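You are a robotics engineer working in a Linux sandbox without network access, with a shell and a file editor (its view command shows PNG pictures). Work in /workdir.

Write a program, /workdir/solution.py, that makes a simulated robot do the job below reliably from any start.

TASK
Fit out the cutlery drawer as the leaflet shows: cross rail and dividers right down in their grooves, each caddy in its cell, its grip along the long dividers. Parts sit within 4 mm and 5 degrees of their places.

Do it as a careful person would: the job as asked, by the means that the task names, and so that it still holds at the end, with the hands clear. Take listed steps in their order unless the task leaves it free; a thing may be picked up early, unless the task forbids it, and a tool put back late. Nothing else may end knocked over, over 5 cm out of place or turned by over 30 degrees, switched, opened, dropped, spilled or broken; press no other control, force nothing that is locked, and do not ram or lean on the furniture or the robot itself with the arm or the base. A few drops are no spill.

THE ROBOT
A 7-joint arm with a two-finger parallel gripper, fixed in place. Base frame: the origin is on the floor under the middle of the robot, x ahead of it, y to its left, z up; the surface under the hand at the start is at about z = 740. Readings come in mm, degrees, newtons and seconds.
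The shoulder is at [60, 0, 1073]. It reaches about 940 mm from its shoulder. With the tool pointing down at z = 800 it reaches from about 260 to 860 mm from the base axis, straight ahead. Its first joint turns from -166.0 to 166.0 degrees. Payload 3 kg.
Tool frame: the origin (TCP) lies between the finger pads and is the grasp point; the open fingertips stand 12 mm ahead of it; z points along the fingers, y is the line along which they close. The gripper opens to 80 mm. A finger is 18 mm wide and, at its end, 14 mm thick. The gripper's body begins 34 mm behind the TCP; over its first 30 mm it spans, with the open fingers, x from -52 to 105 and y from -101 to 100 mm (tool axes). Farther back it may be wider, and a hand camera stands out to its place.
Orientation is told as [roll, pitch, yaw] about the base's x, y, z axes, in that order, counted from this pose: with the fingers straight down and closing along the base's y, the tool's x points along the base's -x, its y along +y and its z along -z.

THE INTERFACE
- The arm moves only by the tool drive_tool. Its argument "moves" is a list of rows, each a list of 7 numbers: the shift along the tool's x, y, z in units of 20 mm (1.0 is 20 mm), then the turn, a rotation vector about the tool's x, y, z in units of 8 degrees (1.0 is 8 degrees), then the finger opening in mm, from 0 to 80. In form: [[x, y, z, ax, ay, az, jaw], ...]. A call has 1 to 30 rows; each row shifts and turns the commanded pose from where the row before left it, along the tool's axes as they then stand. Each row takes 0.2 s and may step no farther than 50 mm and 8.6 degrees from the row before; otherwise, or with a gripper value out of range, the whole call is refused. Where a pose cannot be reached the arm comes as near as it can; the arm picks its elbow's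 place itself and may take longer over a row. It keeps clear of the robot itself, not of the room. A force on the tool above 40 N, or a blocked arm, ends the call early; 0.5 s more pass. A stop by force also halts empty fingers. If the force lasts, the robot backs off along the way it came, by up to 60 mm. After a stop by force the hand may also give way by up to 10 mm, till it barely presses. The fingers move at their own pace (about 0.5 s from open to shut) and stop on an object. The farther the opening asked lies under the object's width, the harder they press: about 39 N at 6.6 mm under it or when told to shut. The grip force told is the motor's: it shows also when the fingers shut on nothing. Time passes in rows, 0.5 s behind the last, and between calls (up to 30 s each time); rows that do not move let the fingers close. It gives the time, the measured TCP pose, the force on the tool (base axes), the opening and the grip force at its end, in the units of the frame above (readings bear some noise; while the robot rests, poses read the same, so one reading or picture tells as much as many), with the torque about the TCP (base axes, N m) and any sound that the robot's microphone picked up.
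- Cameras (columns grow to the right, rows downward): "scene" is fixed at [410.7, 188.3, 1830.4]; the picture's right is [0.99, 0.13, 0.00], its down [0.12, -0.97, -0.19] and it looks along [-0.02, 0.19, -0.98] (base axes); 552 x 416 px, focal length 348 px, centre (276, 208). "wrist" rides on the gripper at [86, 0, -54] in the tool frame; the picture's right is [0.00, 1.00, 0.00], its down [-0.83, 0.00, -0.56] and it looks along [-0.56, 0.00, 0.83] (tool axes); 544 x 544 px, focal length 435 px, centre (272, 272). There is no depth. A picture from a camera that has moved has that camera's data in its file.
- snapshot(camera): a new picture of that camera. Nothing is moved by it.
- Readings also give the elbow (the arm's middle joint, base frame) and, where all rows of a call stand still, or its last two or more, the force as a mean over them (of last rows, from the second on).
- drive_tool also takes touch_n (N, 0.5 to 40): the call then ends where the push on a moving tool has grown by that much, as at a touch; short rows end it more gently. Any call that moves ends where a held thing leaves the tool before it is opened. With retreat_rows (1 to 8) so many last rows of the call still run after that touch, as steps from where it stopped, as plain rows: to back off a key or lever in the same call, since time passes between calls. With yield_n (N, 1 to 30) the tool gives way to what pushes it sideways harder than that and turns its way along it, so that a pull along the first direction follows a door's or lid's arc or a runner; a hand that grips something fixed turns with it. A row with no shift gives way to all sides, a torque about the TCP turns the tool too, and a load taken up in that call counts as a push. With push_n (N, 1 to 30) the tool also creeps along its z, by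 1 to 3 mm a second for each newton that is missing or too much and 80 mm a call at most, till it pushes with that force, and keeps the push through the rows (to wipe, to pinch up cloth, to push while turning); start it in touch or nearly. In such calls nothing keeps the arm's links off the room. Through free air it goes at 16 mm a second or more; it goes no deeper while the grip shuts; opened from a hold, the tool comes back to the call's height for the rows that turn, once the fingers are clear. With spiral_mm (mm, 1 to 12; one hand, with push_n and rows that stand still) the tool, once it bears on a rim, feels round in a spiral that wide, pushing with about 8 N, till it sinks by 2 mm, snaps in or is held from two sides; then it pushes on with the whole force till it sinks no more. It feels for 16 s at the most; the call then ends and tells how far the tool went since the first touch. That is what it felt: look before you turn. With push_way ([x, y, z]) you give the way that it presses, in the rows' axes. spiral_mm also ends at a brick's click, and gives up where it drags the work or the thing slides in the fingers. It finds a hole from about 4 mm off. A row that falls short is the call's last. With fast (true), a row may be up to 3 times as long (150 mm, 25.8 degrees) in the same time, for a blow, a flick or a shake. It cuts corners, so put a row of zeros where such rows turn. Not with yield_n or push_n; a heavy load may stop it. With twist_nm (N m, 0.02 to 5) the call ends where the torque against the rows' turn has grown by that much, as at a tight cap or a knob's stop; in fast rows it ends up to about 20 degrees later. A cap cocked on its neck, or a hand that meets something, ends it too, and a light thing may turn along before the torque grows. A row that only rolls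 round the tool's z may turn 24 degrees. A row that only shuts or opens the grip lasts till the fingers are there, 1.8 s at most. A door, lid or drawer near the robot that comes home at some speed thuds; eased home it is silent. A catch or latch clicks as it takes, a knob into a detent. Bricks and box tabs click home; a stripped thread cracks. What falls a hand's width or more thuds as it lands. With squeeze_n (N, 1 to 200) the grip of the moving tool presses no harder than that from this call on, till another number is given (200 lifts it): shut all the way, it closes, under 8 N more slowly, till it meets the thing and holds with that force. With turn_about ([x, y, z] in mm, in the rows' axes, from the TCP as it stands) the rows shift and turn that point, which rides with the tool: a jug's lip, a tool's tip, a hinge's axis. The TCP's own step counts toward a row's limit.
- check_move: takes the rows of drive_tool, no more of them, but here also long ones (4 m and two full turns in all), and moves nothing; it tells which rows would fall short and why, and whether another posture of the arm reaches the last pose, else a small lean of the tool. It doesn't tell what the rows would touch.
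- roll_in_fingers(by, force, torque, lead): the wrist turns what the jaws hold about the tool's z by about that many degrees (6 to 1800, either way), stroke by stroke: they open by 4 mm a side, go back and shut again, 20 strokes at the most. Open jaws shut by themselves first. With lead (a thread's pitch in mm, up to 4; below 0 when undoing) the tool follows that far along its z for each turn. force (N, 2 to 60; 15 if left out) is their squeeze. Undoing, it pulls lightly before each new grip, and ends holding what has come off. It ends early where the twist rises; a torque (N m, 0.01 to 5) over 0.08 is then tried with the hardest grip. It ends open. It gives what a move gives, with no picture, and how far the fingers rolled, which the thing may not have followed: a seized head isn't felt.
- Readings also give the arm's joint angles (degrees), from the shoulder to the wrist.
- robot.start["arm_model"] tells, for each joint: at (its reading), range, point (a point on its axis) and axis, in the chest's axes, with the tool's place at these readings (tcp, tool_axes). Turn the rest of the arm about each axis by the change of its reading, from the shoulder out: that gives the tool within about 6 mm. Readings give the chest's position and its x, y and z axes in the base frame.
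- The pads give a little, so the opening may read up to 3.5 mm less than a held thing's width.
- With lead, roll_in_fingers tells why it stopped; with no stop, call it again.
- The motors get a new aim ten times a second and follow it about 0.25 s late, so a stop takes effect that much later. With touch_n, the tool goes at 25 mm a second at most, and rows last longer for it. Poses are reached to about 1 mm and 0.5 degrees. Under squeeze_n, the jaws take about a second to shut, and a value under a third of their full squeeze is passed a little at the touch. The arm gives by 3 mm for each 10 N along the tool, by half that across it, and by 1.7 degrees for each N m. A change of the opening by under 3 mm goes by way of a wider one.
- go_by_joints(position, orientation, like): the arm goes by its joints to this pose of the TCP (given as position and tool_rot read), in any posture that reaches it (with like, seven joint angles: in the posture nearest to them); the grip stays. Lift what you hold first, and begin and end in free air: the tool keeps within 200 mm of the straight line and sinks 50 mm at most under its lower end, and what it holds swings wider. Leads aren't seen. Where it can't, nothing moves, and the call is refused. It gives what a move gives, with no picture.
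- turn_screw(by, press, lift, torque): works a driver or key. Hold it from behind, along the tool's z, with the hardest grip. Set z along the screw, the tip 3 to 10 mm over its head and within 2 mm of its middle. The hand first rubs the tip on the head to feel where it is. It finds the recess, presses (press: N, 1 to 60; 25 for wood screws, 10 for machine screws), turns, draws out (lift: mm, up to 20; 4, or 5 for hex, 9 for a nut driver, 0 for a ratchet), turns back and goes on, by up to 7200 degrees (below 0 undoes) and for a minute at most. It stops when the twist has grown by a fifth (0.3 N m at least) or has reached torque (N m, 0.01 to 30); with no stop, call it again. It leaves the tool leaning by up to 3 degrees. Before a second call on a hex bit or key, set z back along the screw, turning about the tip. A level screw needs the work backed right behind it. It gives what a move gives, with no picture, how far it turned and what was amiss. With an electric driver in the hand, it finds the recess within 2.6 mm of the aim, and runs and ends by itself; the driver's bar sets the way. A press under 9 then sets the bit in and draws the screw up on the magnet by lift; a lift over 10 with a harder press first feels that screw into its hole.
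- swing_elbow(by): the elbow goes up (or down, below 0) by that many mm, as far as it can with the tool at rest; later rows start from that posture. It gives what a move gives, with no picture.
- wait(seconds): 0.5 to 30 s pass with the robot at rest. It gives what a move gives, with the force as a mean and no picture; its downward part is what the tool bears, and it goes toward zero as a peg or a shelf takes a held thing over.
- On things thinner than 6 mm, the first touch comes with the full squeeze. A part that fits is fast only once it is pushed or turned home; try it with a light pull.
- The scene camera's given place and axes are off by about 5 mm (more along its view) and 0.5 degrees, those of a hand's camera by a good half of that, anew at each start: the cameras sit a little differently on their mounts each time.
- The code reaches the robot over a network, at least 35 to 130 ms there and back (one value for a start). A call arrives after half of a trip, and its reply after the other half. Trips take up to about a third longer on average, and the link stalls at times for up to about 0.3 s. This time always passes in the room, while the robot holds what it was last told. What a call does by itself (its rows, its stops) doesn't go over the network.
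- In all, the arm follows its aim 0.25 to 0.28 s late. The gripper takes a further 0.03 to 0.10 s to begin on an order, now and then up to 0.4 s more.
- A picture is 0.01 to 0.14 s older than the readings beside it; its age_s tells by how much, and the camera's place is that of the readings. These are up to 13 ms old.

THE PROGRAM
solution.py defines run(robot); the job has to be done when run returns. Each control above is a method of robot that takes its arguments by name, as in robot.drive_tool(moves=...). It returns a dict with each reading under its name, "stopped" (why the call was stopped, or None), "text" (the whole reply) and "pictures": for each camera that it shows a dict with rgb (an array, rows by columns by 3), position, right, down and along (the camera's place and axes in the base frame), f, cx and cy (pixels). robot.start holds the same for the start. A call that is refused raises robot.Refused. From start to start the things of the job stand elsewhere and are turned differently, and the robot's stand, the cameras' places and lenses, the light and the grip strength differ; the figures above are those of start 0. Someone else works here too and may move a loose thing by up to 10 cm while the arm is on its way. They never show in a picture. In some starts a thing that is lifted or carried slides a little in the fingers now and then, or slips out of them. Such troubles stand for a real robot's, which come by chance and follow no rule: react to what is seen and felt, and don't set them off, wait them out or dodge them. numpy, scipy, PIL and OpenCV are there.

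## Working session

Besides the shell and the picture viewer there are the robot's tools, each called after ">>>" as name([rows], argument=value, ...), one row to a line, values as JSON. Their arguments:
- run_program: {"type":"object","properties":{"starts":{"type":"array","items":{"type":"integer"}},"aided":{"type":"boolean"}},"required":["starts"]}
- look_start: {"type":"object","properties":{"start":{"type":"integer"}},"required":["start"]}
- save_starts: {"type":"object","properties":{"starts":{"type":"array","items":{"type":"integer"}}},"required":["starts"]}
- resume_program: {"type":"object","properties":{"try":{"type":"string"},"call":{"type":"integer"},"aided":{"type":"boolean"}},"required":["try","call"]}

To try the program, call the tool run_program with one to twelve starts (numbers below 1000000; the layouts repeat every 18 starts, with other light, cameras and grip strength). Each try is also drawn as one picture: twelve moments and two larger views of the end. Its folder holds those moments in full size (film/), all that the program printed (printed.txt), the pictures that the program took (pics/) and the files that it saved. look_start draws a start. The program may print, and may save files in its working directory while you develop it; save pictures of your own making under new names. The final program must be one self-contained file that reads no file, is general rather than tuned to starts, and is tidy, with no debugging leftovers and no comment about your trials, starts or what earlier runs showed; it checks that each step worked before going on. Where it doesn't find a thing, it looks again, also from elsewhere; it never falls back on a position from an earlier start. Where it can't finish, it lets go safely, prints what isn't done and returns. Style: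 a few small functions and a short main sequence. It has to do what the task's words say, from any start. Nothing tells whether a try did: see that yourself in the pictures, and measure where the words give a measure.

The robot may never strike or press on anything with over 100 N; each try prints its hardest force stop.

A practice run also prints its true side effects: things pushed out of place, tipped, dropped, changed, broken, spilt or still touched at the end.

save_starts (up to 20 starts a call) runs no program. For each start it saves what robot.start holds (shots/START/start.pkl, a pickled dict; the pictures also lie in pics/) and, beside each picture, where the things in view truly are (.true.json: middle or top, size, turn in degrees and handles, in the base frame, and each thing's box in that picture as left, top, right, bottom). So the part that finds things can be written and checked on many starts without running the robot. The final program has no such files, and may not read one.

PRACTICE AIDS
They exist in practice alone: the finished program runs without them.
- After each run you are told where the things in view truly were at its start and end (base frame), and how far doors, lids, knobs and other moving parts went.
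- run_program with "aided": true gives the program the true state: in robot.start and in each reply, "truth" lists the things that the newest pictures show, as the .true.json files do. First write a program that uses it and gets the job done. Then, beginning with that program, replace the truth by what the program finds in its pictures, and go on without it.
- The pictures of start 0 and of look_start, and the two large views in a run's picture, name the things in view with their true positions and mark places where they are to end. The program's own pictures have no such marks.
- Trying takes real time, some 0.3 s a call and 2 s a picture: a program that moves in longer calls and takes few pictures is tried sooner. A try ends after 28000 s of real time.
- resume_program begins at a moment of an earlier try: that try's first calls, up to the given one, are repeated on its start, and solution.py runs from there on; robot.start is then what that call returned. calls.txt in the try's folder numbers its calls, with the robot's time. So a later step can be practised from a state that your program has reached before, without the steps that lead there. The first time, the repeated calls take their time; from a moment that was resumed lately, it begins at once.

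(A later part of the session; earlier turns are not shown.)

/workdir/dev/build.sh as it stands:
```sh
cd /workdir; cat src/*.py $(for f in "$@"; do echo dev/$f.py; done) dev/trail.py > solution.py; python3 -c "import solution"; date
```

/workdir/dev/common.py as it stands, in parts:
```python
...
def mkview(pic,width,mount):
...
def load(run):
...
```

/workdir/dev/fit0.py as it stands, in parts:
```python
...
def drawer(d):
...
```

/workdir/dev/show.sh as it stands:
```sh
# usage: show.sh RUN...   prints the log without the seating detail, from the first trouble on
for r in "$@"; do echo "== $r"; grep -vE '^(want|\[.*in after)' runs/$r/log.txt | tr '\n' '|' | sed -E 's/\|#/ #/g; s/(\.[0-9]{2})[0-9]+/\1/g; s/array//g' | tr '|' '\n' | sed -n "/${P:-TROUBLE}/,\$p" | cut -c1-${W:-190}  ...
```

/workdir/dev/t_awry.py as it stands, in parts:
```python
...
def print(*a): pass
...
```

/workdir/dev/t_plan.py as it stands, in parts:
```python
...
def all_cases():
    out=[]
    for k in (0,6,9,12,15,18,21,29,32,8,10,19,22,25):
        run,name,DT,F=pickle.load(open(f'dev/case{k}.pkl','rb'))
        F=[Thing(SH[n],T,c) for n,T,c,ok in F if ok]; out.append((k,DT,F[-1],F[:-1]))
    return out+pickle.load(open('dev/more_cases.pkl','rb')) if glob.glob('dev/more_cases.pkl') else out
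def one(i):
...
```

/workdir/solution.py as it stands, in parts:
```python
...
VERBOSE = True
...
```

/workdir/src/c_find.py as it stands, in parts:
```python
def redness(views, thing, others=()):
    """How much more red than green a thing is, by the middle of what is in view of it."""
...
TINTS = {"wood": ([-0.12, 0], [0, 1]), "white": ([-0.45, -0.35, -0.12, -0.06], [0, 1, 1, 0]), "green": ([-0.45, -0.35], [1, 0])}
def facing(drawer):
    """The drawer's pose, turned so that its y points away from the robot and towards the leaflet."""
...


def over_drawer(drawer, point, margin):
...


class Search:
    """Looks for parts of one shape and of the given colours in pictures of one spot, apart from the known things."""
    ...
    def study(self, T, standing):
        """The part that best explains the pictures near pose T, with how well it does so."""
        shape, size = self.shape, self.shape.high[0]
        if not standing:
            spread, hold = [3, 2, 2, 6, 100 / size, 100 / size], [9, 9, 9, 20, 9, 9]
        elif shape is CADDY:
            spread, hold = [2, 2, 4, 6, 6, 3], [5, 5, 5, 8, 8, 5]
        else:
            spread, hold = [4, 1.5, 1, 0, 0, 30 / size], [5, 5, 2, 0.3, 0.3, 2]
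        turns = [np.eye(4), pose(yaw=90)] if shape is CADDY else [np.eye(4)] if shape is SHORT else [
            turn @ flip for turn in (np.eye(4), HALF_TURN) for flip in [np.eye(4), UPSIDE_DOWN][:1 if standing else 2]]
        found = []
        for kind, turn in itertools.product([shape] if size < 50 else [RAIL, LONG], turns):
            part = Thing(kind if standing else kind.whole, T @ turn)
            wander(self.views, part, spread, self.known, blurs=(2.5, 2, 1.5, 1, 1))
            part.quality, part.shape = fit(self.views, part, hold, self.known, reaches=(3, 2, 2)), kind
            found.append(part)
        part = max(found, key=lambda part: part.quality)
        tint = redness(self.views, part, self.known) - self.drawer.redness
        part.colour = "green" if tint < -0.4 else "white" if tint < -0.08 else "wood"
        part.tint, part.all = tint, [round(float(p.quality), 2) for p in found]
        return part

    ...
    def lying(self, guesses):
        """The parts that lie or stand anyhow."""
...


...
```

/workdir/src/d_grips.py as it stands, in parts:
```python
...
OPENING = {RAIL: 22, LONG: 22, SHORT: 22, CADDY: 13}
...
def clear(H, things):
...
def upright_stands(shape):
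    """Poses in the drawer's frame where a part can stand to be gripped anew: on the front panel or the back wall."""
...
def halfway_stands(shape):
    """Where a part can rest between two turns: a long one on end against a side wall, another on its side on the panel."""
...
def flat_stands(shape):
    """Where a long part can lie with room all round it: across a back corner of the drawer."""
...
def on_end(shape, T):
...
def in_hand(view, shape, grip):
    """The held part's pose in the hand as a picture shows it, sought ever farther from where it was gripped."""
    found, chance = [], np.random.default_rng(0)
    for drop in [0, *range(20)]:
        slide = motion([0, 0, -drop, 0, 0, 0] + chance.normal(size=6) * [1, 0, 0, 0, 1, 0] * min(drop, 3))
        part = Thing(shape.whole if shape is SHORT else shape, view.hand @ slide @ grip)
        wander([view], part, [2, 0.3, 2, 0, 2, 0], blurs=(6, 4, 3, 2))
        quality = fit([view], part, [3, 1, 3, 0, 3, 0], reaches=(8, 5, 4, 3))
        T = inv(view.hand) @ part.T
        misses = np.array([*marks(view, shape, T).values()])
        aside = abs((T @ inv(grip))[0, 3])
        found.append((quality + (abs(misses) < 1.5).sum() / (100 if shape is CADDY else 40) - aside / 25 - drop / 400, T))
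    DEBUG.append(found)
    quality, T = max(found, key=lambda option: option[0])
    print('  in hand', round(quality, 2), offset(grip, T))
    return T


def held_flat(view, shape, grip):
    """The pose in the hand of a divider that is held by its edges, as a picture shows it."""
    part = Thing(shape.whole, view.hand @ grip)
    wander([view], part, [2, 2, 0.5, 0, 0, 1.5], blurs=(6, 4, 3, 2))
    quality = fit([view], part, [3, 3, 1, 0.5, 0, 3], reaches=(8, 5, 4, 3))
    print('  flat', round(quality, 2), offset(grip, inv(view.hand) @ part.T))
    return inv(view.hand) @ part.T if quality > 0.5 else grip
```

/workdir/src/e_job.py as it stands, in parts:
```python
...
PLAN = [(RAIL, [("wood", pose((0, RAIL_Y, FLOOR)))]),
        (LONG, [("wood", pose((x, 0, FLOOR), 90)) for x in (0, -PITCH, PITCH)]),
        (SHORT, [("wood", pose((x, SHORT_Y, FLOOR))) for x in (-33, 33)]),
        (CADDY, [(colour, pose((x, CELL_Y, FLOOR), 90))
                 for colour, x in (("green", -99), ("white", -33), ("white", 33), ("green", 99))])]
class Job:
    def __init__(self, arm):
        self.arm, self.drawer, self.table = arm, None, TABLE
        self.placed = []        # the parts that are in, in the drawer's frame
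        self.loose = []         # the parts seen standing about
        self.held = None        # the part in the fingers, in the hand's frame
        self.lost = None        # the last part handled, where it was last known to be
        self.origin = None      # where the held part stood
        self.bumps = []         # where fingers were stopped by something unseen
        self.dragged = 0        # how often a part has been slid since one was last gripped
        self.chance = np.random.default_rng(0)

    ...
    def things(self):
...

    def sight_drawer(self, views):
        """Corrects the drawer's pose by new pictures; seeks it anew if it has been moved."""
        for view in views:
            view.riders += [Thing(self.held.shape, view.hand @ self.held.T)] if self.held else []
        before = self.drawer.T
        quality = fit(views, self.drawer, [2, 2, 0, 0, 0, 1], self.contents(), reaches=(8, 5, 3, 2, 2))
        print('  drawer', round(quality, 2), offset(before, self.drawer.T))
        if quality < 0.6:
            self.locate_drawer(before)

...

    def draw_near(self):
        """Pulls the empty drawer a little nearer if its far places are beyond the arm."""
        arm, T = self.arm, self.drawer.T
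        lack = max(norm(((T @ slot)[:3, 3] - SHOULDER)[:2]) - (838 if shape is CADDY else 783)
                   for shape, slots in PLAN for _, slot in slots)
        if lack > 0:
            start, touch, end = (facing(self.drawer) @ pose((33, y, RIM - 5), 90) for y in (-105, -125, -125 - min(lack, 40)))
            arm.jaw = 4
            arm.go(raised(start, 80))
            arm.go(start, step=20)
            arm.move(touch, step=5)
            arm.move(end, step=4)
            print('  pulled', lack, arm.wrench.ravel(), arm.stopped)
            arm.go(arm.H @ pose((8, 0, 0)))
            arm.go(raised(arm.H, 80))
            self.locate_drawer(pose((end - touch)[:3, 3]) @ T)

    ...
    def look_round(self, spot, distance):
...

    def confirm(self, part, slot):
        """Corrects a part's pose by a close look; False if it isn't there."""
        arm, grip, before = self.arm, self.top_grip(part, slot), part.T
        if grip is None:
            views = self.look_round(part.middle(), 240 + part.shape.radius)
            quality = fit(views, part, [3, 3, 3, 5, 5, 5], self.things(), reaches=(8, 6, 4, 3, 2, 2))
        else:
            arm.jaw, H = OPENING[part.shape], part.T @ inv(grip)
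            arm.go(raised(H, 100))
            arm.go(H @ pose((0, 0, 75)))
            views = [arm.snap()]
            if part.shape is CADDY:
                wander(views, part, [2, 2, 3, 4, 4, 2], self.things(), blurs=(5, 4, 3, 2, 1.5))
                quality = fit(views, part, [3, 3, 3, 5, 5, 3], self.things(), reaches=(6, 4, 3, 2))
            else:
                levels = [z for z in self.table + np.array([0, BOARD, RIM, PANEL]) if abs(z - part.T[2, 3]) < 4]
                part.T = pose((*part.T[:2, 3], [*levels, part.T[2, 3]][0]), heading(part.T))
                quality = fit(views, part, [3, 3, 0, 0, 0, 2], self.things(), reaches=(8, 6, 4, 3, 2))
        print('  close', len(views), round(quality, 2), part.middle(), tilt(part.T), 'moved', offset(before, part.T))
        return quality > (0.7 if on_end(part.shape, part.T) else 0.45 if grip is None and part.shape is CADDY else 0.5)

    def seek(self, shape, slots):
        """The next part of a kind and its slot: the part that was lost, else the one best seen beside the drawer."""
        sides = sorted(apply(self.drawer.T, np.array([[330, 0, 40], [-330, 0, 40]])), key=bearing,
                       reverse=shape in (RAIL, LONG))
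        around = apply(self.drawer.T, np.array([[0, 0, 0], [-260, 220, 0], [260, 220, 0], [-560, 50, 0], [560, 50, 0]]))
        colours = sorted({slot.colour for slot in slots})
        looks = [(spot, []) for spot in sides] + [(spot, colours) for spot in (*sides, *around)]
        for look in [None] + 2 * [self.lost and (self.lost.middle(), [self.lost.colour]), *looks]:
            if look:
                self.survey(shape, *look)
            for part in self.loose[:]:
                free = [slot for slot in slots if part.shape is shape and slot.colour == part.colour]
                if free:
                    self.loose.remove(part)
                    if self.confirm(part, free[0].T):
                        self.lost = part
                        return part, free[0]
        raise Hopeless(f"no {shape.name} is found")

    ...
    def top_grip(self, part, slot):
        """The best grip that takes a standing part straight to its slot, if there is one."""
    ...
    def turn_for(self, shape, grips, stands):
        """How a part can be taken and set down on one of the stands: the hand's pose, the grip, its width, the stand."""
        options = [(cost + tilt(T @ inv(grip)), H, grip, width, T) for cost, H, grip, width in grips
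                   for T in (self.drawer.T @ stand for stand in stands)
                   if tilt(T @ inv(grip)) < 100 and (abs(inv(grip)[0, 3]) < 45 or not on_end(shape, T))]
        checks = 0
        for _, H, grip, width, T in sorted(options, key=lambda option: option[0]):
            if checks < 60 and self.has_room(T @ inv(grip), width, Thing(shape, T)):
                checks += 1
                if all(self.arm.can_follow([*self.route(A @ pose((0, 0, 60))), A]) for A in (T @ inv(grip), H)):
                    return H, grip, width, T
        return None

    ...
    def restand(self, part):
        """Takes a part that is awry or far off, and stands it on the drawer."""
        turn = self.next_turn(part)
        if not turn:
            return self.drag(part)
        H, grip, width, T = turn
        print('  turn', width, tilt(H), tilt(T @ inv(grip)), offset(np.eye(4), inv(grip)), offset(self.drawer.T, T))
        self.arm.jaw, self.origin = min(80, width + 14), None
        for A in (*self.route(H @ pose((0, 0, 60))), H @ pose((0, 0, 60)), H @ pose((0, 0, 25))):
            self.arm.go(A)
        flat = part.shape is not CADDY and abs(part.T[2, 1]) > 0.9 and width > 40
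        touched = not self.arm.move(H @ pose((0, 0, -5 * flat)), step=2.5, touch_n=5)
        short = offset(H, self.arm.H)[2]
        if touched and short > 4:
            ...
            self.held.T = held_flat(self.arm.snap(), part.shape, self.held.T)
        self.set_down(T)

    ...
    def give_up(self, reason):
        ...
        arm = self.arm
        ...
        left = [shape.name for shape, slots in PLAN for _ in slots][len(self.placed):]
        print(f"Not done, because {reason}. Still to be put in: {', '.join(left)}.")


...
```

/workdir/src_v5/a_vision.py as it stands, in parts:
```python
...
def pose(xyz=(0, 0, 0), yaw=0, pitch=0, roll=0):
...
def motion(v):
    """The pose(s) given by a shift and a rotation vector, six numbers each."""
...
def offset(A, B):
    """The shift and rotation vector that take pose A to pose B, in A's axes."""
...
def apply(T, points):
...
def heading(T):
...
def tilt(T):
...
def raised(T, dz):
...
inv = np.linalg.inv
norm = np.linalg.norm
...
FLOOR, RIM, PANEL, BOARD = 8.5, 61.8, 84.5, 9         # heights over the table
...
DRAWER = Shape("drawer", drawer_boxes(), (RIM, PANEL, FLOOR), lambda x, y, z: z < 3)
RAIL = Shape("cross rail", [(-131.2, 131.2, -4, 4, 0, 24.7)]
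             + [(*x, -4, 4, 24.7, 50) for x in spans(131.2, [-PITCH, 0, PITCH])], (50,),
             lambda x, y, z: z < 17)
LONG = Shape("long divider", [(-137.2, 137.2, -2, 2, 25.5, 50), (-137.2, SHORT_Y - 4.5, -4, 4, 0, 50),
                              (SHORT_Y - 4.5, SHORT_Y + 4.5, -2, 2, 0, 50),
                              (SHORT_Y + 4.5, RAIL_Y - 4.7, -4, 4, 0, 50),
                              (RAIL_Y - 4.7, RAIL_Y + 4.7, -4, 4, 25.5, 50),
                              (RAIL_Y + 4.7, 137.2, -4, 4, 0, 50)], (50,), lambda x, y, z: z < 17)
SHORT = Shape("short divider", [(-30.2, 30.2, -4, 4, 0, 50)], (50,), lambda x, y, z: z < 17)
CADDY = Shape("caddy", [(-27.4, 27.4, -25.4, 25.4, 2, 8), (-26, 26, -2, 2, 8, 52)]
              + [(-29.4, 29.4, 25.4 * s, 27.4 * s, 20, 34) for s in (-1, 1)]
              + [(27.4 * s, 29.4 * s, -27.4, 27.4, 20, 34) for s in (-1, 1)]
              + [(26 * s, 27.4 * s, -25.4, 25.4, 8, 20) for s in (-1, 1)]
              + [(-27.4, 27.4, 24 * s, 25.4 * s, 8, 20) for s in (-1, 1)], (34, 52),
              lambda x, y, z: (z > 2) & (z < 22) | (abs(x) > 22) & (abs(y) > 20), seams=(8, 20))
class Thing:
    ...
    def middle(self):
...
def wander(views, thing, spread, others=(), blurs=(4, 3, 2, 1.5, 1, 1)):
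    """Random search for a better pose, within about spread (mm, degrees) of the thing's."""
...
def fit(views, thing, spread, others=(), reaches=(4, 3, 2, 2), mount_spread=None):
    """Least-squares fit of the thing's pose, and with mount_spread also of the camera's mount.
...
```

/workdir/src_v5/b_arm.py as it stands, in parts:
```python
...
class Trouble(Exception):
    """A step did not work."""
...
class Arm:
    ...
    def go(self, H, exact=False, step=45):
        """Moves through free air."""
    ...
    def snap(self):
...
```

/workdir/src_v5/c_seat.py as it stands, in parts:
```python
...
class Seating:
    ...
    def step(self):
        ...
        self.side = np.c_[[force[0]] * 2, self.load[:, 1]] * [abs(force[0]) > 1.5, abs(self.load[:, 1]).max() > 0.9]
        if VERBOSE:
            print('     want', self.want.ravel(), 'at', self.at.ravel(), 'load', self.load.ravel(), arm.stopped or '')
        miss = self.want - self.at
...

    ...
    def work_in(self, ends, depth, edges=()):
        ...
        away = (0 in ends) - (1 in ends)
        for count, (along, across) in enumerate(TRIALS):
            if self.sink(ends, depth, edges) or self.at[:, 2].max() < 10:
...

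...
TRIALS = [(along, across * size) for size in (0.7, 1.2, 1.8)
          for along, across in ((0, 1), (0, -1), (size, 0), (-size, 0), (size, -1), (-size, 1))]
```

```bash
cd /workdir; for i in $(seq 1 55); do if [ -s /tmp/awry1.txt ]; then break; fi; sleep 10; done; cut -c1-170 /tmp/awry1.txt; echo; cut -c1-170 /tmp/awry0.txt
```

```text
001 019_start1#89 ca MISS [([324, 21, 35], 0)] FALSE []
004 019_start2#12 cr MISS [([-241, -26, 34], 0)] FALSE []
014 023_start16#13 cr MISS [] FALSE [([-213, 2, 5], 89, 0.3)]
021 023_start8#19 lo MISS [([-151, 4, 25], 0)] FALSE [([-150, -12, 28], 0, 0.24)]
026 028_start10#46 sh MISS [] FALSE [([192, -117, 5], 89, 0.23)]
029 028_start16#48 sh MISS [] FALSE [([301, -150, 10], 62, 0.24)]
030 028_start16#71 sh MISS [] FALSE [([312, -152, 47], 164, 0.28)]
032 028_start6#46 sh MISS [] FALSE [([353, -154, 65], 86, 0.24), ([367, -129, 11], 160, 0.26), ([284, -189, 67], 16, 0.24)]
040 029_start15#32 cr MISS [([-131, -90, 139], 90)] FALSE []
045 029_start2#59 cr MISS [([128, 89, 139], 90)] FALSE []
052 030_start2#13 cr MISS [] FALSE [([-213, -39, 6], 91, 0.28)]
061 031_start0#40 sh MISS [] FALSE [([292, -132, 30], 79, 0.25)]
072 031_start16#56 sh MISS [] FALSE [([-185, -99, 53], 162, 0.28)]
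073 031_start16#69 sh MISS [] FALSE [([306, -166, 14], 50, 0.26), ([410, -193, 8], 83, 0.23)]
074 031_start16#92 sh MISS [] FALSE [([311, -151, 22], 168, 0.32)]
080 032_start26#109 cr MISS [] FALSE [([-218, 15, 2], 94, 0.28)]
083 032_start26#133 cr MISS [] FALSE [([-254, -8, 11], 172, 0.25), ([-432, 16, 43], 117, 0.23)]
104 034_start36#31 lo MISS [([-145, -5, 25], 0)] FALSE [([-168, -14, 5], 87, 0.26)]
106 034_start37#82 ca MISS [] FALSE [([154, 203, 62], 127, 0.21)]
109 036_start36#17 lo MISS [([-149, -9, 25], 0)] FALSE [([-175, -29, 29], 150, 0.24)]
114 036_start36#66 lo MISS [([-134, -89, 145], 90)] FALSE []
115 037_start36#15 lo MISS [] FALSE [([-214, -41, 15], 110, 0.23)]
116 037_start36#25 lo MISS [([1, -155, 110], 0)] FALSE []
117 037_start36#33 lo MISS [([-80, -236, -736], 90)] FALSE []
118 037_start36#49 lo MISS [([-183, -215, 10], 91), ([-80, -236, -736], 90)] FALSE [([-191, -137, 28], 91, 0.22)]
119 missed 12 false 22 time 20.262260469068

001 019_start1#89 ca MISS [([324, 21, 35], 0)] FALSE []
003 019_start15#45 sh MISS [] FALSE [([342, -160, 17], 9, 0.24)]
004 019_start2#12 cr MISS [([-241, -26, 34], 0)] FALSE []
014 023_start16#13 cr MISS [] FALSE [([-213, 2, 5], 89, 0.3)]
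021 023_start8#19 lo MISS [([-151, 4, 25], 0)] FALSE [([-150, -12, 28], 0, 0.24)]
026 028_start10#46 sh MISS [] FALSE [([192, -117, 5], 89, 0.23)]
029 028_start16#48 sh MISS [] FALSE [([301, -150, 10], 62, 0.24)]
030 028_start16#71 sh MISS [] FALSE [([312, -152, 47], 164, 0.28)]
032 028_start6#46 sh MISS [] FALSE [([361, -159, 34], 168, 0.27), ([284, -189, 67], 16, 0.24)]
033 028_start6#55 sh MISS [] FALSE [([-175, -8, 19], 157, 0.27)]
040 029_start15#32 cr MISS [([-131, -90, 139], 90)] FALSE []
045 029_start2#59 cr MISS [([128, 89, 139], 90)] FALSE []
052 030_start2#13 cr MISS [] FALSE [([-213, -39, 6], 91, 0.29)]
061 031_start0#40 sh MISS [] FALSE [([292, -132, 30], 79, 0.25)]
071 031_start16#47 sh MISS [] FALSE [([290, -148, 19], 170, 0.23)]
072 031_start16#56 sh MISS [([-101, -150, 110], 0)] FALSE [([-185, -99, 53], 162, 0.28)]
073 031_start16#69 sh MISS [] FALSE [([306, -166, 14], 50, 0.26), ([410, -193, 8], 83, 0.23)]
074 031_start16#92 sh MISS [] FALSE [([311, -151, 22], 168, 0.32), ([329, 61, 71], 22, 0.24)]
080 032_start26#109 cr MISS [] FALSE [([-218, 15, 2], 94, 0.28)]
083 032_start26#133 cr MISS [] FALSE [([-254, -8, 11], 172, 0.25), ([-432, 16, 43], 117, 0.23)]
090 032_start8#125 cr MISS [] FALSE [([-410, -13, 44], 120, 0.22)]
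104 034_start36#31 lo MISS [([-145, -5, 25], 0)] FALSE []
106 034_start37#82 ca MISS [] FALSE [([154, 203, 62], 127, 0.21)]
109 036_start36#17 lo MISS [([-149, -9, 25], 0)] FALSE [([-175, -29, 29], 150, 0.24)]
114 036_start36#66 lo MISS [([-134, -89, 145], 90)] FALSE []
115 037_start36#15 lo MISS [([1, -154, 110], 0)] FALSE []
116 037_start36#25 lo MISS [([1, -155, 110], 0)] FALSE []
117 037_start36#33 lo MISS [([-80, -236, -736], 90)] FALSE []
118 037_start36#49 lo MISS [([-183, -215, 10], 91), ([-80, -236, -736], 90)] FALSE [([-191, -137, 28], 91, 0.22)]
119 missed 14 false 24 time 16.790589677185572
```

```bash
cd /workdir; P=close N=70 W=170 sh dev/show.sh 038_start33 | grep -E 'close|TROUBLE|turn' ; P=close N=90 W=170 sh dev/show.sh 038_start29 | grep -E 'close|TROUBLE|turn'; cat dev/onend.py; python3 - <<'E'
import pickle
L=pickle.load(open('runs/038_start29/log.pkl','rb'))
print(L[20][4][:3])
E
```

```text
close 1 0.91 [136.8 559.5 773.8] 0.0 moved [-0.1 0.2 0.5 0.1 0.1 -0. ]
turn 8 0.0 89.99 [ 0. 0. 38. 0. 0. 0.] [-126.4 39. 145.7 70. 68.2 -68.2]
close 3 0.51 [303.3 517.8 885.5] 89.63 moved [ 0. -3.5 0.4 -2.7 -0.3 -0.8] #13 #14
close 3 0.92 [303.1 518.4 884.8] 89.89 moved [ 0.8 -0.3 -0.1 0.1 -0.1 -0.1]
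turn 50 76.48 10.00 [ -1.7 11.8 25. -89.8 -7.9 7.9] [-113.7 118.7 65.8 84.9 35.2 35.2]
close 3 0.88 [389.1 556.7 806.3] 90.49 moved [ 1.9 1. 0.7 0.5 -1.1 0.1]
turn 50 29.93 58.50 [ 5. 10.7 25. -87.8 23.5 -23.5] [-126.4 -11. 145.7 -68.6 -70.4 -70.4]
close 3 0.91 [304.8 516.7 885.9] 90.01 moved [ 0.5 -0.8 -0. -0.6 -0. -0.4]
turn 50 78.05 10.00 [ 1.7 11.8 25. 10.7 122. 122. ] [-113.7 118.7 65.8 84.9 35.2 35.2]
close 3 0.85 [381.8 557.8 806.3] 93.79 moved [-5.8 2.4 -0.5 3.8 -0.4 -0.1]
turn 50 20.43 68.50 [ 3.4 11.4 25. 20.5 116.4 116.4] [-126.4 -11. 145.7 -68.6 -70.4 -70.4]
close 3 0.65 [307.7 515.9 885.6] 90.76 moved [ 0.5 1.7 1.4 -0.9 -0.8 -1. ] #35 #36
close 3 0.91 [308.6 514.5 885.2] 90.00 moved [-0. 0.1 -0.3 0.8 0. 0. ]
turn 50 79.93 10.00 [ 1.7 -11.8 25. -10.7 122. -122. ] [-78.3 83.3 65.8 -84.9 -35.2 35.2]
close 3 0.92 [388.4 555.2 806.2] 92.19 moved [ 0.5 -1.6 -2.1 -2.2 0.5 -0. ]
turn 50 10.20 81.5 [ 1.7 -11.8 25. -10.7 122. -122. ] [-126.4 -11. 145.7 -68.6 -70.4 -70.4]
close 3 0.93 [303.6 517.5 885.1] 90.02 moved [-0.3 -1.6 -0.2 0.5 -0. -1.4]
turn 50 77.07 10.00 [ 1.7 11.8 25. -89.8 7.9 -7.9] [-113.7 118.7 65.8 84.9 35.2 35.2]
close 3 0.81 [386.6 556.9 806.6] 92.73 moved [-1.2 2.3 0.5 2.7 0.4 0.1]
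turn 50 20.11 68.50 [ 3.4 11.4 25. 20.5 116.4 116.4] [-126.4 -11. 145.7 -68.6 -70.4 -70.4]
close 3 0.92 [302.8 516.4 885.5] 90.06 moved [ 0.1 -1.6 -1.7 0.2 -0.1 -1.2]
turn 50 67.29 20.00 [ 3.4 11.4 25. -89. 15.7 -15.7] [-113.7 118.7 65.8 84.9 35.2 35.2]
close 3 0.89 [387.7 556.4 806.2] 91.37 moved [-0. 1.3 1. 1.4 0.1 0.1]
turn 50 29.90 58.50 [ 5. 10.7 25. -87.8 23.5 -23.5] [-126.4 -11. 145.7 -68.6 -70.4 -70.4]
close 3 0.84 [304.9 517.1 885.6] 90.09 moved [ 0.3 -1.2 0.3 -1.2 -0.1 -0.6]
turn 8 30.16 60.00 [123.2 -0. 38. 90. -0. 155.9] [ 0. -154. 84.5 0. 0. 0. ]
close 1 0.9 [278.1 307.4 849.3] 0.0 moved [ 0.3 -0.3 0. 0. 0. 0.1]
turn 8 0.0 1.90e-06 [ 0. 0. 38. 0. 0. 180.] [ 0. -154. 84.5 0. 0. 0. ]
close 1 0.94 [277.8 307.2 849.3] 8.53e-07 moved [ 0.3 -0.7 0. 0. 0. -0.2]
close 1 0.83 [162.8 744.6 774.9] 0.0 moved [-0.6 -0.3 0.5 -0.1 0. -0. ]
turn 8 0.0 89.99 [ 0. 0. 38. 0. 0. 0.] [-126.4 39. 145.7 70. 68.2 -68.2]
close 3 0.86 [293.9 654.4 886.2] 89.96 moved [ 0.5 -0.1 -0.8 0.7 -0.1 0.4]
turn 50 88.09 1.20e-06 [ 0. 8. 25. 0. 127.3 127.3] [ -78.3 83.3 65.8 41.8 -100.8 -100.8]
close 3 0.91 [377.2 696. 807. ] 90.80 moved [-2.4 0.7 -1.2 0.8 0.4 -0. ]
turn 50 20.05 68.50 [ 3.4 11.4 25. -89. 15.7 -15.7] [-126.4 -11. 145.7 -68.6 -70.4 -70.4]
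close 3 0.49 [294.4 651.2 886.2] 89.58 moved [-0.6 2.5 -1.3 0.8 0.4 -0.9] #23 #24
close 3 0.9 [296. 650.4 886.7] 90.02 moved [ 0.4 0.2 -0.4 0.1 -0. -0.1]
turn 50 80.01 10.00 [ 1.7 11.8 25. -89.8 7.9 -7.9] [-113.7 118.7 65.8 84.9 35.2 35.2]
close 3 0.78 [372.5 696.4 807. ] 93.45 moved [-2.6 1.8 0.6 3.5 0.2 -0. ]
turn 50 10.59 78.5 [ 1.7 11.8 25. -89.8 7.9 -7.9] [-126.4 -11. 145.7 -68.6 -70.4 -70.4]
close 3 0.89 [292.2 651.7 886.4] 90.05 moved [-0.2 -0.6 -2.4 -1.8 -0.1 -0.6]
turn 50 87.89 1.47e-06 [ -0. 12. 25. -90. 0. 0.] [-113.7 118.7 65.8 84.9 35.2 35.2]
close 3 0.77 [374.6 696.9 808.9] 105.35 moved [-0.5 8.8 1.1 15.4 0.6 -0.3]
TROUBLE the long divider is out of reach #41 #42 #43
close 1 0.83 [128.6 781.2 774.9] 1.20e-06 moved [-0.4 -0.2 0.1 0.1 -0. 0. ]
turn 8 1.20e-06 89.99 [ 0. 0. 38. 0. 0. 180.] [-126.4 39. 145.7 68.6 -70.4 70.4]
close 3 0.85 [294.5 654.9 886.4] 89.95 moved [-0.2 0.1 -1.5 -0.4 0.1 0.4]
turn 50 88.12 1.47e-06 [ 0. -12. 25. 90. 0. 0.] [-78.3 83.3 65.8 -84.9 -35.2 35.2]
close 3 0.85 [372.4 696.9 814.9] 89.71 moved [-2.9 -8. -0. 0.3 0.9 -0.1]
turn 50 9.93 78.5 [ 1.7 -11.8 25. 89.8 7.9 7.9] [-126.4 39. 145.7 68.6 -70.4 70.4]
close 3 0.49 [294.7 651.5 885.8] 90.57 moved [-0.6 -2.1 0.8 -0.1 -0.6 0.9] #55 #56
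close 3 0.83 [296.3 650.5 886.1] 89.93 moved [-0. 0.1 -0.3 0.1 0. 0. ]
turn 8 89.93 1.70e-06 [ 0. 0. 38. 0. 0. 180.] [ -0. -154. 84.5 0. 0. 0. ]
close 1 0.91 [270.8 445.5 850.4] 0.0 moved [-2.4 -0.8 0. 0. 0. -0.3]
turn 8 0.0 1.70e-06 [ 0. 0. 38. 0. 0. 180.] [ -0. -154. 84.5 0. 0. 0. ]
close 1 0.86 [271.7 444.6 850.4] 8.53e-07 moved [-1.1 -0.8 0. 0. 0. 0.1]
turn 8 8.53e-07 1.70e-06 [ 0. 0. 38. 0. 0. 180.] [ -0. -154. 84.5 0. 0. 0. ]
close 1 0.9 [272.5 443.6 850.4] 1.20e-06 moved [ 0.2 -1. 0. 0. 0. 0.2]
turn 8 1.20e-06 1.70e-06 [ 0. 0. 38. 0. 0. 180.] [ -0. -154. 84.5 0. 0. 0. ]


# experiment: stand a part on end over and over
def run(robot):
    job = Job(Arm(robot)); job.locate_drawer()
    shape = KIND; slots = [Thing(shape, T, c) for c, T in dict(PLAN)[shape]]
    usual = job.next_turn
    def turn(part):
        if abs(part.T[2, 1]) > .7 or k > 9: return usual(part)
        return job.turn_for(shape, job.free_grips(part), flat_stands(shape)) or job.turn_for(shape, job.free_grips(part), halfway_stands(shape)) or usual(part)
    job.next_turn = turn
    for k in range(14):
        try:
            part, slot = job.seek(shape, slots); job.restand(part)
        except Trouble as t:
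            print('TROUBLE', t); job.free_hand()
[{'name': 'cutlery drawer box', 'centre': [360.0, 540.0, 782.0], 'size': [296.0, 342.0, 85.0], 'yaw': -43.0, 'tilt': 0, 'foot_top_z': [740.0, 825.0]}, {'name': 'notched cross rail', 'centre': [197.0, 710.0, 774.0], 'size': [263.0, 8.0, 50.0], 'yaw': 43.0, 'tilt': 0, 'foot_top_z': [749.0, 799.0]}, {'name': 'long divider', 'centre': [95.0, 819.0, 774.0], 'size': [275.0, 8.0, 50.0], 'yaw': 43.0, 'tilt': 0, 'foot_top_z': [749.0, 799.0]}]
```

```bash
cd /workdir; cp -r src src_v6; python3 - <<'E'
import re
for f in ['b_arm','c_find','c_seat','d_grips','e_job']:
    p=f'src/{f}.py'; s=open(p).read()
    s=s.replace("        if VERBOSE:\n","")
    out=[]
    for l in s.split('\n'):
        t=l.strip()
        if t.startswith('print(') and 'Not done' not in t: continue
        if t.startswith('DEBUG') or t.startswith('part.tint, part.all'): continue
        out.append(l)
    s='\n'.join(out).rstrip('\n')+'\n'
    open(p,'w').write(s)
def sub(f,a,b):
    p=f'src/{f}.py'; s=open(p).read(); assert s.count(a)==1,(f,a,s.count(a)); open(p,'w').write(s.replace(a,b))
sub('c_seat',"for count, (along, across) in enumerate(TRIALS):","for along, across in TRIALS:")
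sub('d_grips',"""    quality, T = max(found, key=lambda option: option[0])
    return T
""","""    return max(found, key=lambda option: option[0])[1]
""")
sub('e_job',"arm, grip, before = self.arm, self.top_grip(part, slot), part.T","arm, grip = self.arm, self.top_grip(part, slot)")
E
diff -r src_v6 src | grep -c '^<'; grep -n "print\|DEBUG\|VERBOSE" src/*.py
cat > dev/trail.py <<'E'


import pickle, traceback, builtins
np.set_printoptions(suppress=True, linewidth=200, precision=1)
_run = run
_lines, _log, _fits, _cases, _arm = [], [], [], [], []
def print(*a):
    _lines.append(' '.join(' '.join(map(str, a)).split()))
def _after(owner, name, report, before=lambda *a, **k: None):
    inner = owner[name] if isinstance(owner, dict) else getattr(owner, name)
    def outer(*a, **k):
        memo = before(*a, **k); out = inner(*a, **k); report(memo, out, *a, **k); return out
    owner.__setitem__(name, outer) if isinstance(owner, dict) else setattr(owner, name, outer)
_G, _r2, _no = globals(), lambda q: round(float(q), 2), lambda *a, **k: None
_after(_G, 'fit', lambda T, q, views, thing, *a, **k: _fits.append((q, T, thing.T, len(views))), lambda views, thing, *a, **k: thing.T)
_after(_G, 'examine', lambda _, d, arm, *a: print('drawer', _r2(_fits[-1][0]), d.T[:3, 3], _r2(heading(d.T)), 'mount', offset(np.eye(4), arm.mount)))
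_after(_G, 'in_hand', lambda _, T, view, shape, grip: print('in hand', offset(grip, T)))
_after(_G, 'held_flat', lambda _, T, view, shape, grip: print('flat', _r2(_fits[-1][0]), offset(grip, T)))
_after(Arm, '__init__', _no, lambda s, r: _arm.append(s))
_after(Arm, 'note', lambda _, o, s, r: s.stopped and 'touch' not in str(s.stopped) and print('stop', str(s.stopped)[:90], s.wrench[0]))
_after(Job, 'sight_drawer', lambda T, _, j, v: print('drawer', _r2(_fits[-1][0]), offset(T, j.drawer.T)), lambda j, v: j.drawer.T)
_after(Job, 'draw_near', lambda T, _, j: T is j.drawer.T or print('pulled', offset(T, j.drawer.T)), lambda j: j.drawer.T)
_after(Job, 'survey', lambda _, o, j, shape, spot, awry: print('seek', shape.name, awry, [(p.shape.name[:2], p.colour[:2], int(100 * p.quality), int(100 * p.rating), p.middle(), int(tilt(p.T))) for p in j.loose]))
def _confirmed(T, ok, j, part, slot):
    print('close', _fits[-1][3], bool(ok), _r2(max(f[0] for f in _fits)), part.middle(), int(tilt(part.T)), 'moved', offset(T, part.T))
    _cases.append(dict(end=len(_log), n=_fits[-1][3], before=T, after=part.T, ok=ok, shape=part.shape.name, things=[(t.shape.name, t.T) for t in j.things()]))
_after(Job, 'confirm', _confirmed, lambda j, part, slot: (_fits.clear(), part.T)[1])
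_after(Job, 'seek', lambda _, o, j, *a: print('PART', o[0].shape.name, o[0].colour))
_after(Job, 'next_turn', lambda _, t, j, part: print('turn', t[2], int(tilt(t[0])), int(tilt(t[3] @ inv(t[1]))), offset(np.eye(4), inv(t[1])), offset(j.drawer.T, t[3])) if t else print('no turn'))
_after(Job, 'drag', lambda _, o, j, part: print('dragged to', offset(facing(j.drawer), j.arm.H)))
_after(Job, 'grasp', lambda _, o, j, *a: print('grip', j.arm.width, j.arm.wrench.ravel(), offset(np.eye(4), j.held.T)))
_after(Job, 'set_down', lambda _, o, j, T, **k: print('set down', offset(j.drawer.T, T)))
_after(Job, 'inspect', lambda _, o, j, shape, slot: print('inspect', shape.name, _r2(_fits[-1][0]), offset(j.drawer.T @ slot, _fits[-1][2])))
_after(Seating, 'step', lambda _, o, s: print('want', s.want.ravel(), 'at', s.at.ravel(), 'load', s.load.ravel(), s.arm.stopped or ''))
_after(Seating, 'run', lambda _, o, s: print('seated', s.at.ravel(), s.load.ravel()))
def _trouble(s, text):
    Exception.__init__(s, text); print('TROUBLE', text, '; width', _arm[-1].width, 'fit', _fits and _r2(_fits[-1][0]))
Trouble.__init__ = _trouble
def run(robot):
    log = _log; log.clear(); _lines.clear(); _cases.clear()
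    class Rec:
        start = robot.start
        def __getattr__(s, k): return getattr(robot, k)
        def snapshot(s, camera):
            o = robot.snapshot(camera=camera); print('#%d' % len(log))
            pic = dict(o['pictures'][camera]); pic['rgb'] = cv2.imencode('.png', np.asarray(pic['rgb']))[1]
            log.append((camera, pic, _arm[-1].width, _arm[-1].mount, o.get('truth'))); return o
    try:
        _run(Rec())
    except (Trouble, Hopeless) as t:
        builtins.print('GAVE UP', t)
    except Exception:
        builtins.print(traceback.format_exc()[-400:])
    finally:
        pickle.dump(log, open('log.pkl', 'wb')); pickle.dump(_cases, open('cases.pkl', 'wb'))
        open('log.txt', 'w').write('\n'.join(_lines) + '\n')
        builtins.print(sum(l.startswith('seated') for l in _lines), 'seated;', [l[12:50].split(' ;')[0] for l in _lines if l.startswith('TROUBLE')][:6], *[l[:70] for l in _lines if l.startswith('Not done')])
E
grep -h "stopped\|touch" runs/034_start27/log.txt | sed 's/.*\] //' | sort | uniq -c | head; for r in runs/0{2,3}*; do n=$(grep -c "^close 3" $r/log.txt 2>/dev/null); h=$(grep -c '^#' $r/log.txt 2>/dev/null); [ "${n:-0}" -gt 0 ] && echo -n "$(basename $r):$n/$h "; done
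```

```text
33
src/e_job.py:414:        print(f"Not done, because {reason}. Still to be put in: {', '.join(left)}.")
022_start18:2/93 022_start21:1/81 023_start11:12/107 023_start12:12/113 023_start16:1/25 023_start3:6/65 027_start3:2/28 028_start1:1/38 028_start13:2/624 028_start14:1/89 028_start16:15/190 028_start6:1/91 028_start9:1/88 029_start11:5/57 029_start15:4/44 029_start2:8/71 029_start5:2/49 029_start8:1/31 030_start11:7/63 030_start2:3/53 030_start7:2/77 030_start8:12/131 031_start0:2/94 031_start1:12/104 031_start16:7/147 032_start26:18/151 032_start8:20/167 033_start26:7/84 033_start8:2/54 034_start28:5/109 034_start32:1/81 034_start34:1/102 034_start36:29/432 034_start37:4/118 036_start36:10/81 037_start36:4/60 038_start29:11/66 038_start33:13/66 
```

```bash
cd /workdir; cat > dev/mk_close.py <<'E'
exec(open('dev/common.py').read())
import re, multiprocessing as mp
SH={s.name:s for s in (RAIL,LONG,SHORT,CADDY)}
every=[(shape,T) for shape,slots in PLAN for _,T in slots]
def cases(run):
    out=[]; idx=-1; n=0; D=None; kind=None
    for l in open(f'runs/{run}/log.txt'):
        if l[0]=='#': idx=int(l[1:])
        m=re.match(r'drawer [\d.]+ \[(.*?)\] (\S+) mount',l)
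        if m: D=pose(np.array(m[1].split(),float),float(m[2]))
        if l.startswith('inspect'): n+=1
        m=re.match(r'seek (.*?) \[',l)
        if m: kind=m[1]
        m=re.match(r'close 3 ([\d.]+) \[(.*?)\] (\S+)',l)
        if m and D is not None and kind: out.append((run,idx,D,n,kind,np.array(m[2].split(),float),float(m[1])))
    return out
def one(c):
    run,idx,D,n,kind,mid,q=c
    L=load(run)[idx-2:idx+1]
    truth=[t for l in L for t in l[4] or [] if norm(np.array(t['centre'])-mid)<12]
    if not truth: return None
    vs=[mkview(*l[1:4]) for l in L]
    d=Thing(DRAWER,D); inside=[Thing(s,D@T) for s,T in every[:n]]
    if over_drawer(d,mid,40): fit(vs,d,[2,2,0,0,0,1],inside,reaches=(5,3,2,2))
    inside=[Thing(s,d.T@T) for s,T in every[:n]]
    L0=load(run); d.redness=redness([mkview(*l[1:4]) for l in L0[1:6] if l[0]=='wrist'],Thing(DRAWER,D))
    shape=SH[kind]; col=truth[0]['name'].split()[0] if shape is CADDY else 'wood'
    if col not in TINTS: return None
    g=[d.T@T for T in upright_stands(shape)+halfway_stands(shape)+flat_stands(shape)]
    S=Search(vs,shape,[col],mid,[d,*inside])
    def err(p):
        P=apply(p.T,p.shape.whole.points); t=truth[0]['centre']; return min(norm(p.middle()-t),norm((P.min(0)+P.max(0))/2-t))
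    f=[p for p in S.lying(g) if err(p)<3]
    if not f: return None
    return dict(name=f'{run}#{idx}',pics=[l[1:4] for l in L],shape=f[0].shape.name,T=f[0].T,q=f[0].quality,oldq=q,things=[(t.shape.name,t.T) for t in (d,*inside)])
if __name__=='__main__':
    C=[]
    for r in sorted(glob.glob('runs/0[23]*/log.txt')):
        c=cases(r.split('/')[1]); C+=c if '038' in r else c[:4]
    print(len(C),flush=True)
    with mp.Pool(2) as P: R=[r for r in P.map(one,C,1) if r]
    pickle.dump(R,open('dev/close.pkl','wb')); print(len(R))
E
OMP_NUM_THREADS=1 timeout 3000 python3 dev/mk_close.py 2>&1 | tail -5
```

```text
Still running in the background as job /tmp/bash_jobs.1000/f2e7d84f1354 (pid 9550).
```

```bash
cd /workdir; cat > dev/t_close.py <<'E'
exec(open('dev/common.py').read())
import multiprocessing as mp
SH={s.name:s for s in (RAIL,LONG,SHORT,CADDY,DRAWER)}
def old(vs,p,th): return fit(vs,p,[3,3,3,5,5,5],th,reaches=(8,6,4,3,2,2))
def whole(vs,p,th):
    p.shape=p.shape.whole if tilt(p.T)>16 else p.shape; return old(vs,p,th)
def multi(vs,p,th,sizes=(1,2)):
    p.shape=p.shape.whole if tilt(p.T)>16 else p.shape
    f=[]; size=p.shape.high[0]
    for k in sizes:
        t=Thing(p.shape,p.T)
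        if k: wander(vs,t,k*np.array([1.5,1.5,1.5,2,60/size,60/size]),th,blurs=(2+k,2+k/2,2,1.5,1,1))
        f.append((fit(vs,t,[3,3,3,5,5,5],th,reaches=(3,2,2) if k else (8,6,4,3,2,2)),t.T))
    q,p.T=max(f,key=lambda o:o[0]); return q
def w1(vs,p,th): return multi(vs,p,th,(1.5,))
def w012(vs,p,th): return multi(vs,p,th,(0,1,2))
WAYS=[old,whole,w1,multi,w012]
def one(c):
    vs=[mkview(*p) for p in c['pics']]; sh=SH[c['shape']]; th=[Thing(SH[n],T) for n,T in c['things']]
    rng=np.random.default_rng(1); out=[]
    for k in range(4):
        T=c['T']@pose(sh.centre)@motion(rng.normal(size=6)*[2,2,2,2.5,1,1])@pose(-sh.centre); row=[]
        for w in WAYS:
            p=Thing(sh,T); q=w(vs,p,th)
            row.append((q,norm(apply(p.T,sh.whole.points)-apply(c['T'],sh.whole.points),axis=1).max()))
        out.append(row)
    return out
if __name__=='__main__':
    C=pickle.load(open('dev/close.pkl','rb'))
    with mp.Pool(2) as P: R=np.array(P.map(one,C,1))
    for kinds in (('cross rail','long divider'),('short divider',),('caddy',)):
        m=np.array([c['shape'] in kinds for c in C]); print(kinds,m.sum())
        for i,w in enumerate(WAYS):
            r=R[m][:,:,i].reshape(-1,2)
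            if len(r): print('  ',w.__name__,'q %.2f'%np.median(r[:,0]),'q<.5 %.2f'%(r[:,0]<.5).mean(),'q<.7 %.2f'%(r[:,0]<.7).mean(),'err med %.1f'%np.median(r[:,1]),'>3: %.2f'%(r[:,1]>3).mean(),'>5: %.2f'%(r[:,1]>5).mean())
E
echo ok
```

```text
ok
```

```bash
cd /workdir; cat /tmp/bash_jobs.1000/f2e7d84f1354/stdout; OMP_NUM_THREADS=1 timeout 570 python3 dev/t_close.py
```

```text
    return self._map_async(func, iterable, mapstar, chunksize).get()
           ~~~~~~~~~~~~~~~~~~~~~~~~~~~~~~~~~~~~~~~~~~~~~~~~~~~~~~~^^
    raise self._value
KeyError: 'caddy False'
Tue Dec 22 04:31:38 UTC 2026Traceback (most recent call last):
  File "/workdir/dev/t_close.py", line 29, in <module>
    C=pickle.load(open('dev/close.pkl','rb'))
                  ~~~~^^^^^^^^^^^^^^^^^^^^^^
FileNotFoundError: [Errno 2] No such file or directory: 'dev/close.pkl'
```

```bash
cd /workdir; sed -i "s/m=re.match(r'seek (.\*?) \\\\\[',l)/m=re.match(r'seek (cross rail|long divider|short divider|caddy)',l)/" dev/mk_close.py; grep -n "seek" dev/mk_close.py; python3 - <<'E'
s=open('dev/mk_close.py').read()
s=s.replace("if __name__=='__main__':","def safe(c):\n    try: return one(c)\n    except Exception as e: print(c[:2],repr(e),flush=True)\nif __name__=='__main__':").replace("P.map(one,C,1)","P.map(safe,C,1)")
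open('dev/mk_close.py','w').write(s)
E
OMP_NUM_THREADS=1 timeout 3000 python3 dev/mk_close.py 2>&1 | tail -5;  OMP_NUM_THREADS=1 python3 dev/t_close.py
```

```text
12:        m=re.match(r'seek (cross rail|long divider|short divider|caddy)',l)
Still running in the background as job /tmp/bash_jobs.1000/c7a5879925c7 (pid 9747).
```

```bash
cat /tmp/bash_jobs.1000/c7a5879925c7/stdout /tmp/bash_jobs.1000/c7a5879925c7/stderr
```

```text
12:        m=re.match(r'seek (cross rail|long divider|short divider|caddy)',l)
126
96
('cross rail', 'long divider') 83
   old q 0.88 q<.5 0.00 q<.7 0.02 err med 0.9 >3: 0.13 >5: 0.08
   whole q 0.86 q<.5 0.00 q<.7 0.02 err med 0.0 >3: 0.07 >5: 0.06
   w1 q 0.88 q<.5 0.00 q<.7 0.02 err med 0.0 >3: 0.03 >5: 0.03
   multi q 0.88 q<.5 0.00 q<.7 0.02 err med 0.0 >3: 0.03 >5: 0.03
   w012 q 0.88 q<.5 0.00 q<.7 0.00 err med 0.0 >3: 0.04 >5: 0.04
('short divider',) 6
   old q 0.79 q<.5 0.00 q<.7 0.12 err med 1.6 >3: 0.12 >5: 0.00
   whole q 0.78 q<.5 0.00 q<.7 0.00 err med 0.0 >3: 0.00 >5: 0.00
   w1 q 0.78 q<.5 0.00 q<.7 0.00 err med 0.0 >3: 0.00 >5: 0.00
   multi q 0.79 q<.5 0.00 q<.7 0.00 err med 0.0 >3: 0.00 >5: 0.00
   w012 q 0.79 q<.5 0.00 q<.7 0.00 err med 0.0 >3: 0.00 >5: 0.00
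('caddy',) 7
   old q 0.74 q<.5 0.00 q<.7 0.14 err med 0.6 >3: 0.00 >5: 0.00
   whole q 0.74 q<.5 0.00 q<.7 0.14 err med 0.6 >3: 0.00 >5: 0.00
   w1 q 0.74 q<.5 0.00 q<.7 0.14 err med 0.6 >3: 0.00 >5: 0.00
   multi q 0.75 q<.5 0.00 q<.7 0.11 err med 0.7 >3: 0.00 >5: 0.00
   w012 q 0.75 q<.5 0.00 q<.7 0.11 err med 0.6 >3: 0.00 >5: 0.00
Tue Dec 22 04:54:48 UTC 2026
```

```bash
cd /workdir; python3 - <<'E'
def sub(f,a,b):
    p=f'src/{f}.py'; s=open(p).read(); assert s.count(a)==1,(f,a,s.count(a)); open(p,'w').write(s.replace(a,b))
s=open('src/e_job.py').read()
a=s.index('    def confirm(self'); b=s.index('    def seek(self')
new='''    def seen_from_above(self, part, grip):
        """Corrects a standing part's pose by a picture from over its grip; False if it isn't there."""
        arm, H = self.arm, part.T @ inv(grip)
        arm.jaw = OPENING[part.shape]
        arm.go(raised(H, 100))
        arm.go(H @ pose((0, 0, 75)))
        views = [arm.snap()]
        if part.shape is CADDY:
            wander(views, part, [2, 2, 3, 4, 4, 2], self.things(), blurs=(5, 4, 3, 2, 1.5))
            return fit(views, part, [3, 3, 3, 5, 5, 3], self.things(), reaches=(6, 4, 3, 2)) > 0.5
        levels = [z for z in self.table + np.array([0, BOARD, RIM, PANEL]) if abs(z - part.T[2, 3]) < 4]
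        part.T = pose((*part.T[:2, 3], [*levels, part.T[2, 3]][0]), heading(part.T))
        return fit(views, part, [3, 3, 0, 0, 0, 2], self.things(), reaches=(8, 6, 4, 3, 2)) > 0.5

    def seen_from_round(self, part):
        """Corrects any part's pose by close pictures from three sides; False if it isn't there."""
        shape, views = part.shape, self.look_round(part.middle(), 240 + part.shape.radius)
        seen, swing = Thing(shape.whole if tilt(part.T) > 16 else shape, part.T), 90 / shape.high[0]
        wander(views, seen, [2, 2, 2, 3, swing, swing], self.things(), blurs=(3.5, 2.75, 2, 1.5, 1, 1))
        quality = fit(views, seen, [3, 3, 3, 5, 5, 5], self.things(), reaches=(3, 2, 2))
        part.T = seen.T
        return quality > (0.7 if on_end(shape, part.T) else 0.45 if shape is CADDY else 0.5)

    def confirm(self, part, slot):
        grip = self.top_grip(part, slot)
        return self.seen_from_round(part) if grip is None else self.seen_from_above(part, grip)

'''
open('src/e_job.py','w').write(s[:a]+new+s[b:])
sub('e_job','''        self.lost = None
        raise Trouble(f"the {part.shape.name} is out of reach")''','''        if not over_drawer(self.drawer, part.middle(), 0):
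            self.lost = None
        raise Trouble(f"the {part.shape.name} is out of reach")''')
E
sh dev/build.sh
```

```text
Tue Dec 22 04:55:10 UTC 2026
```

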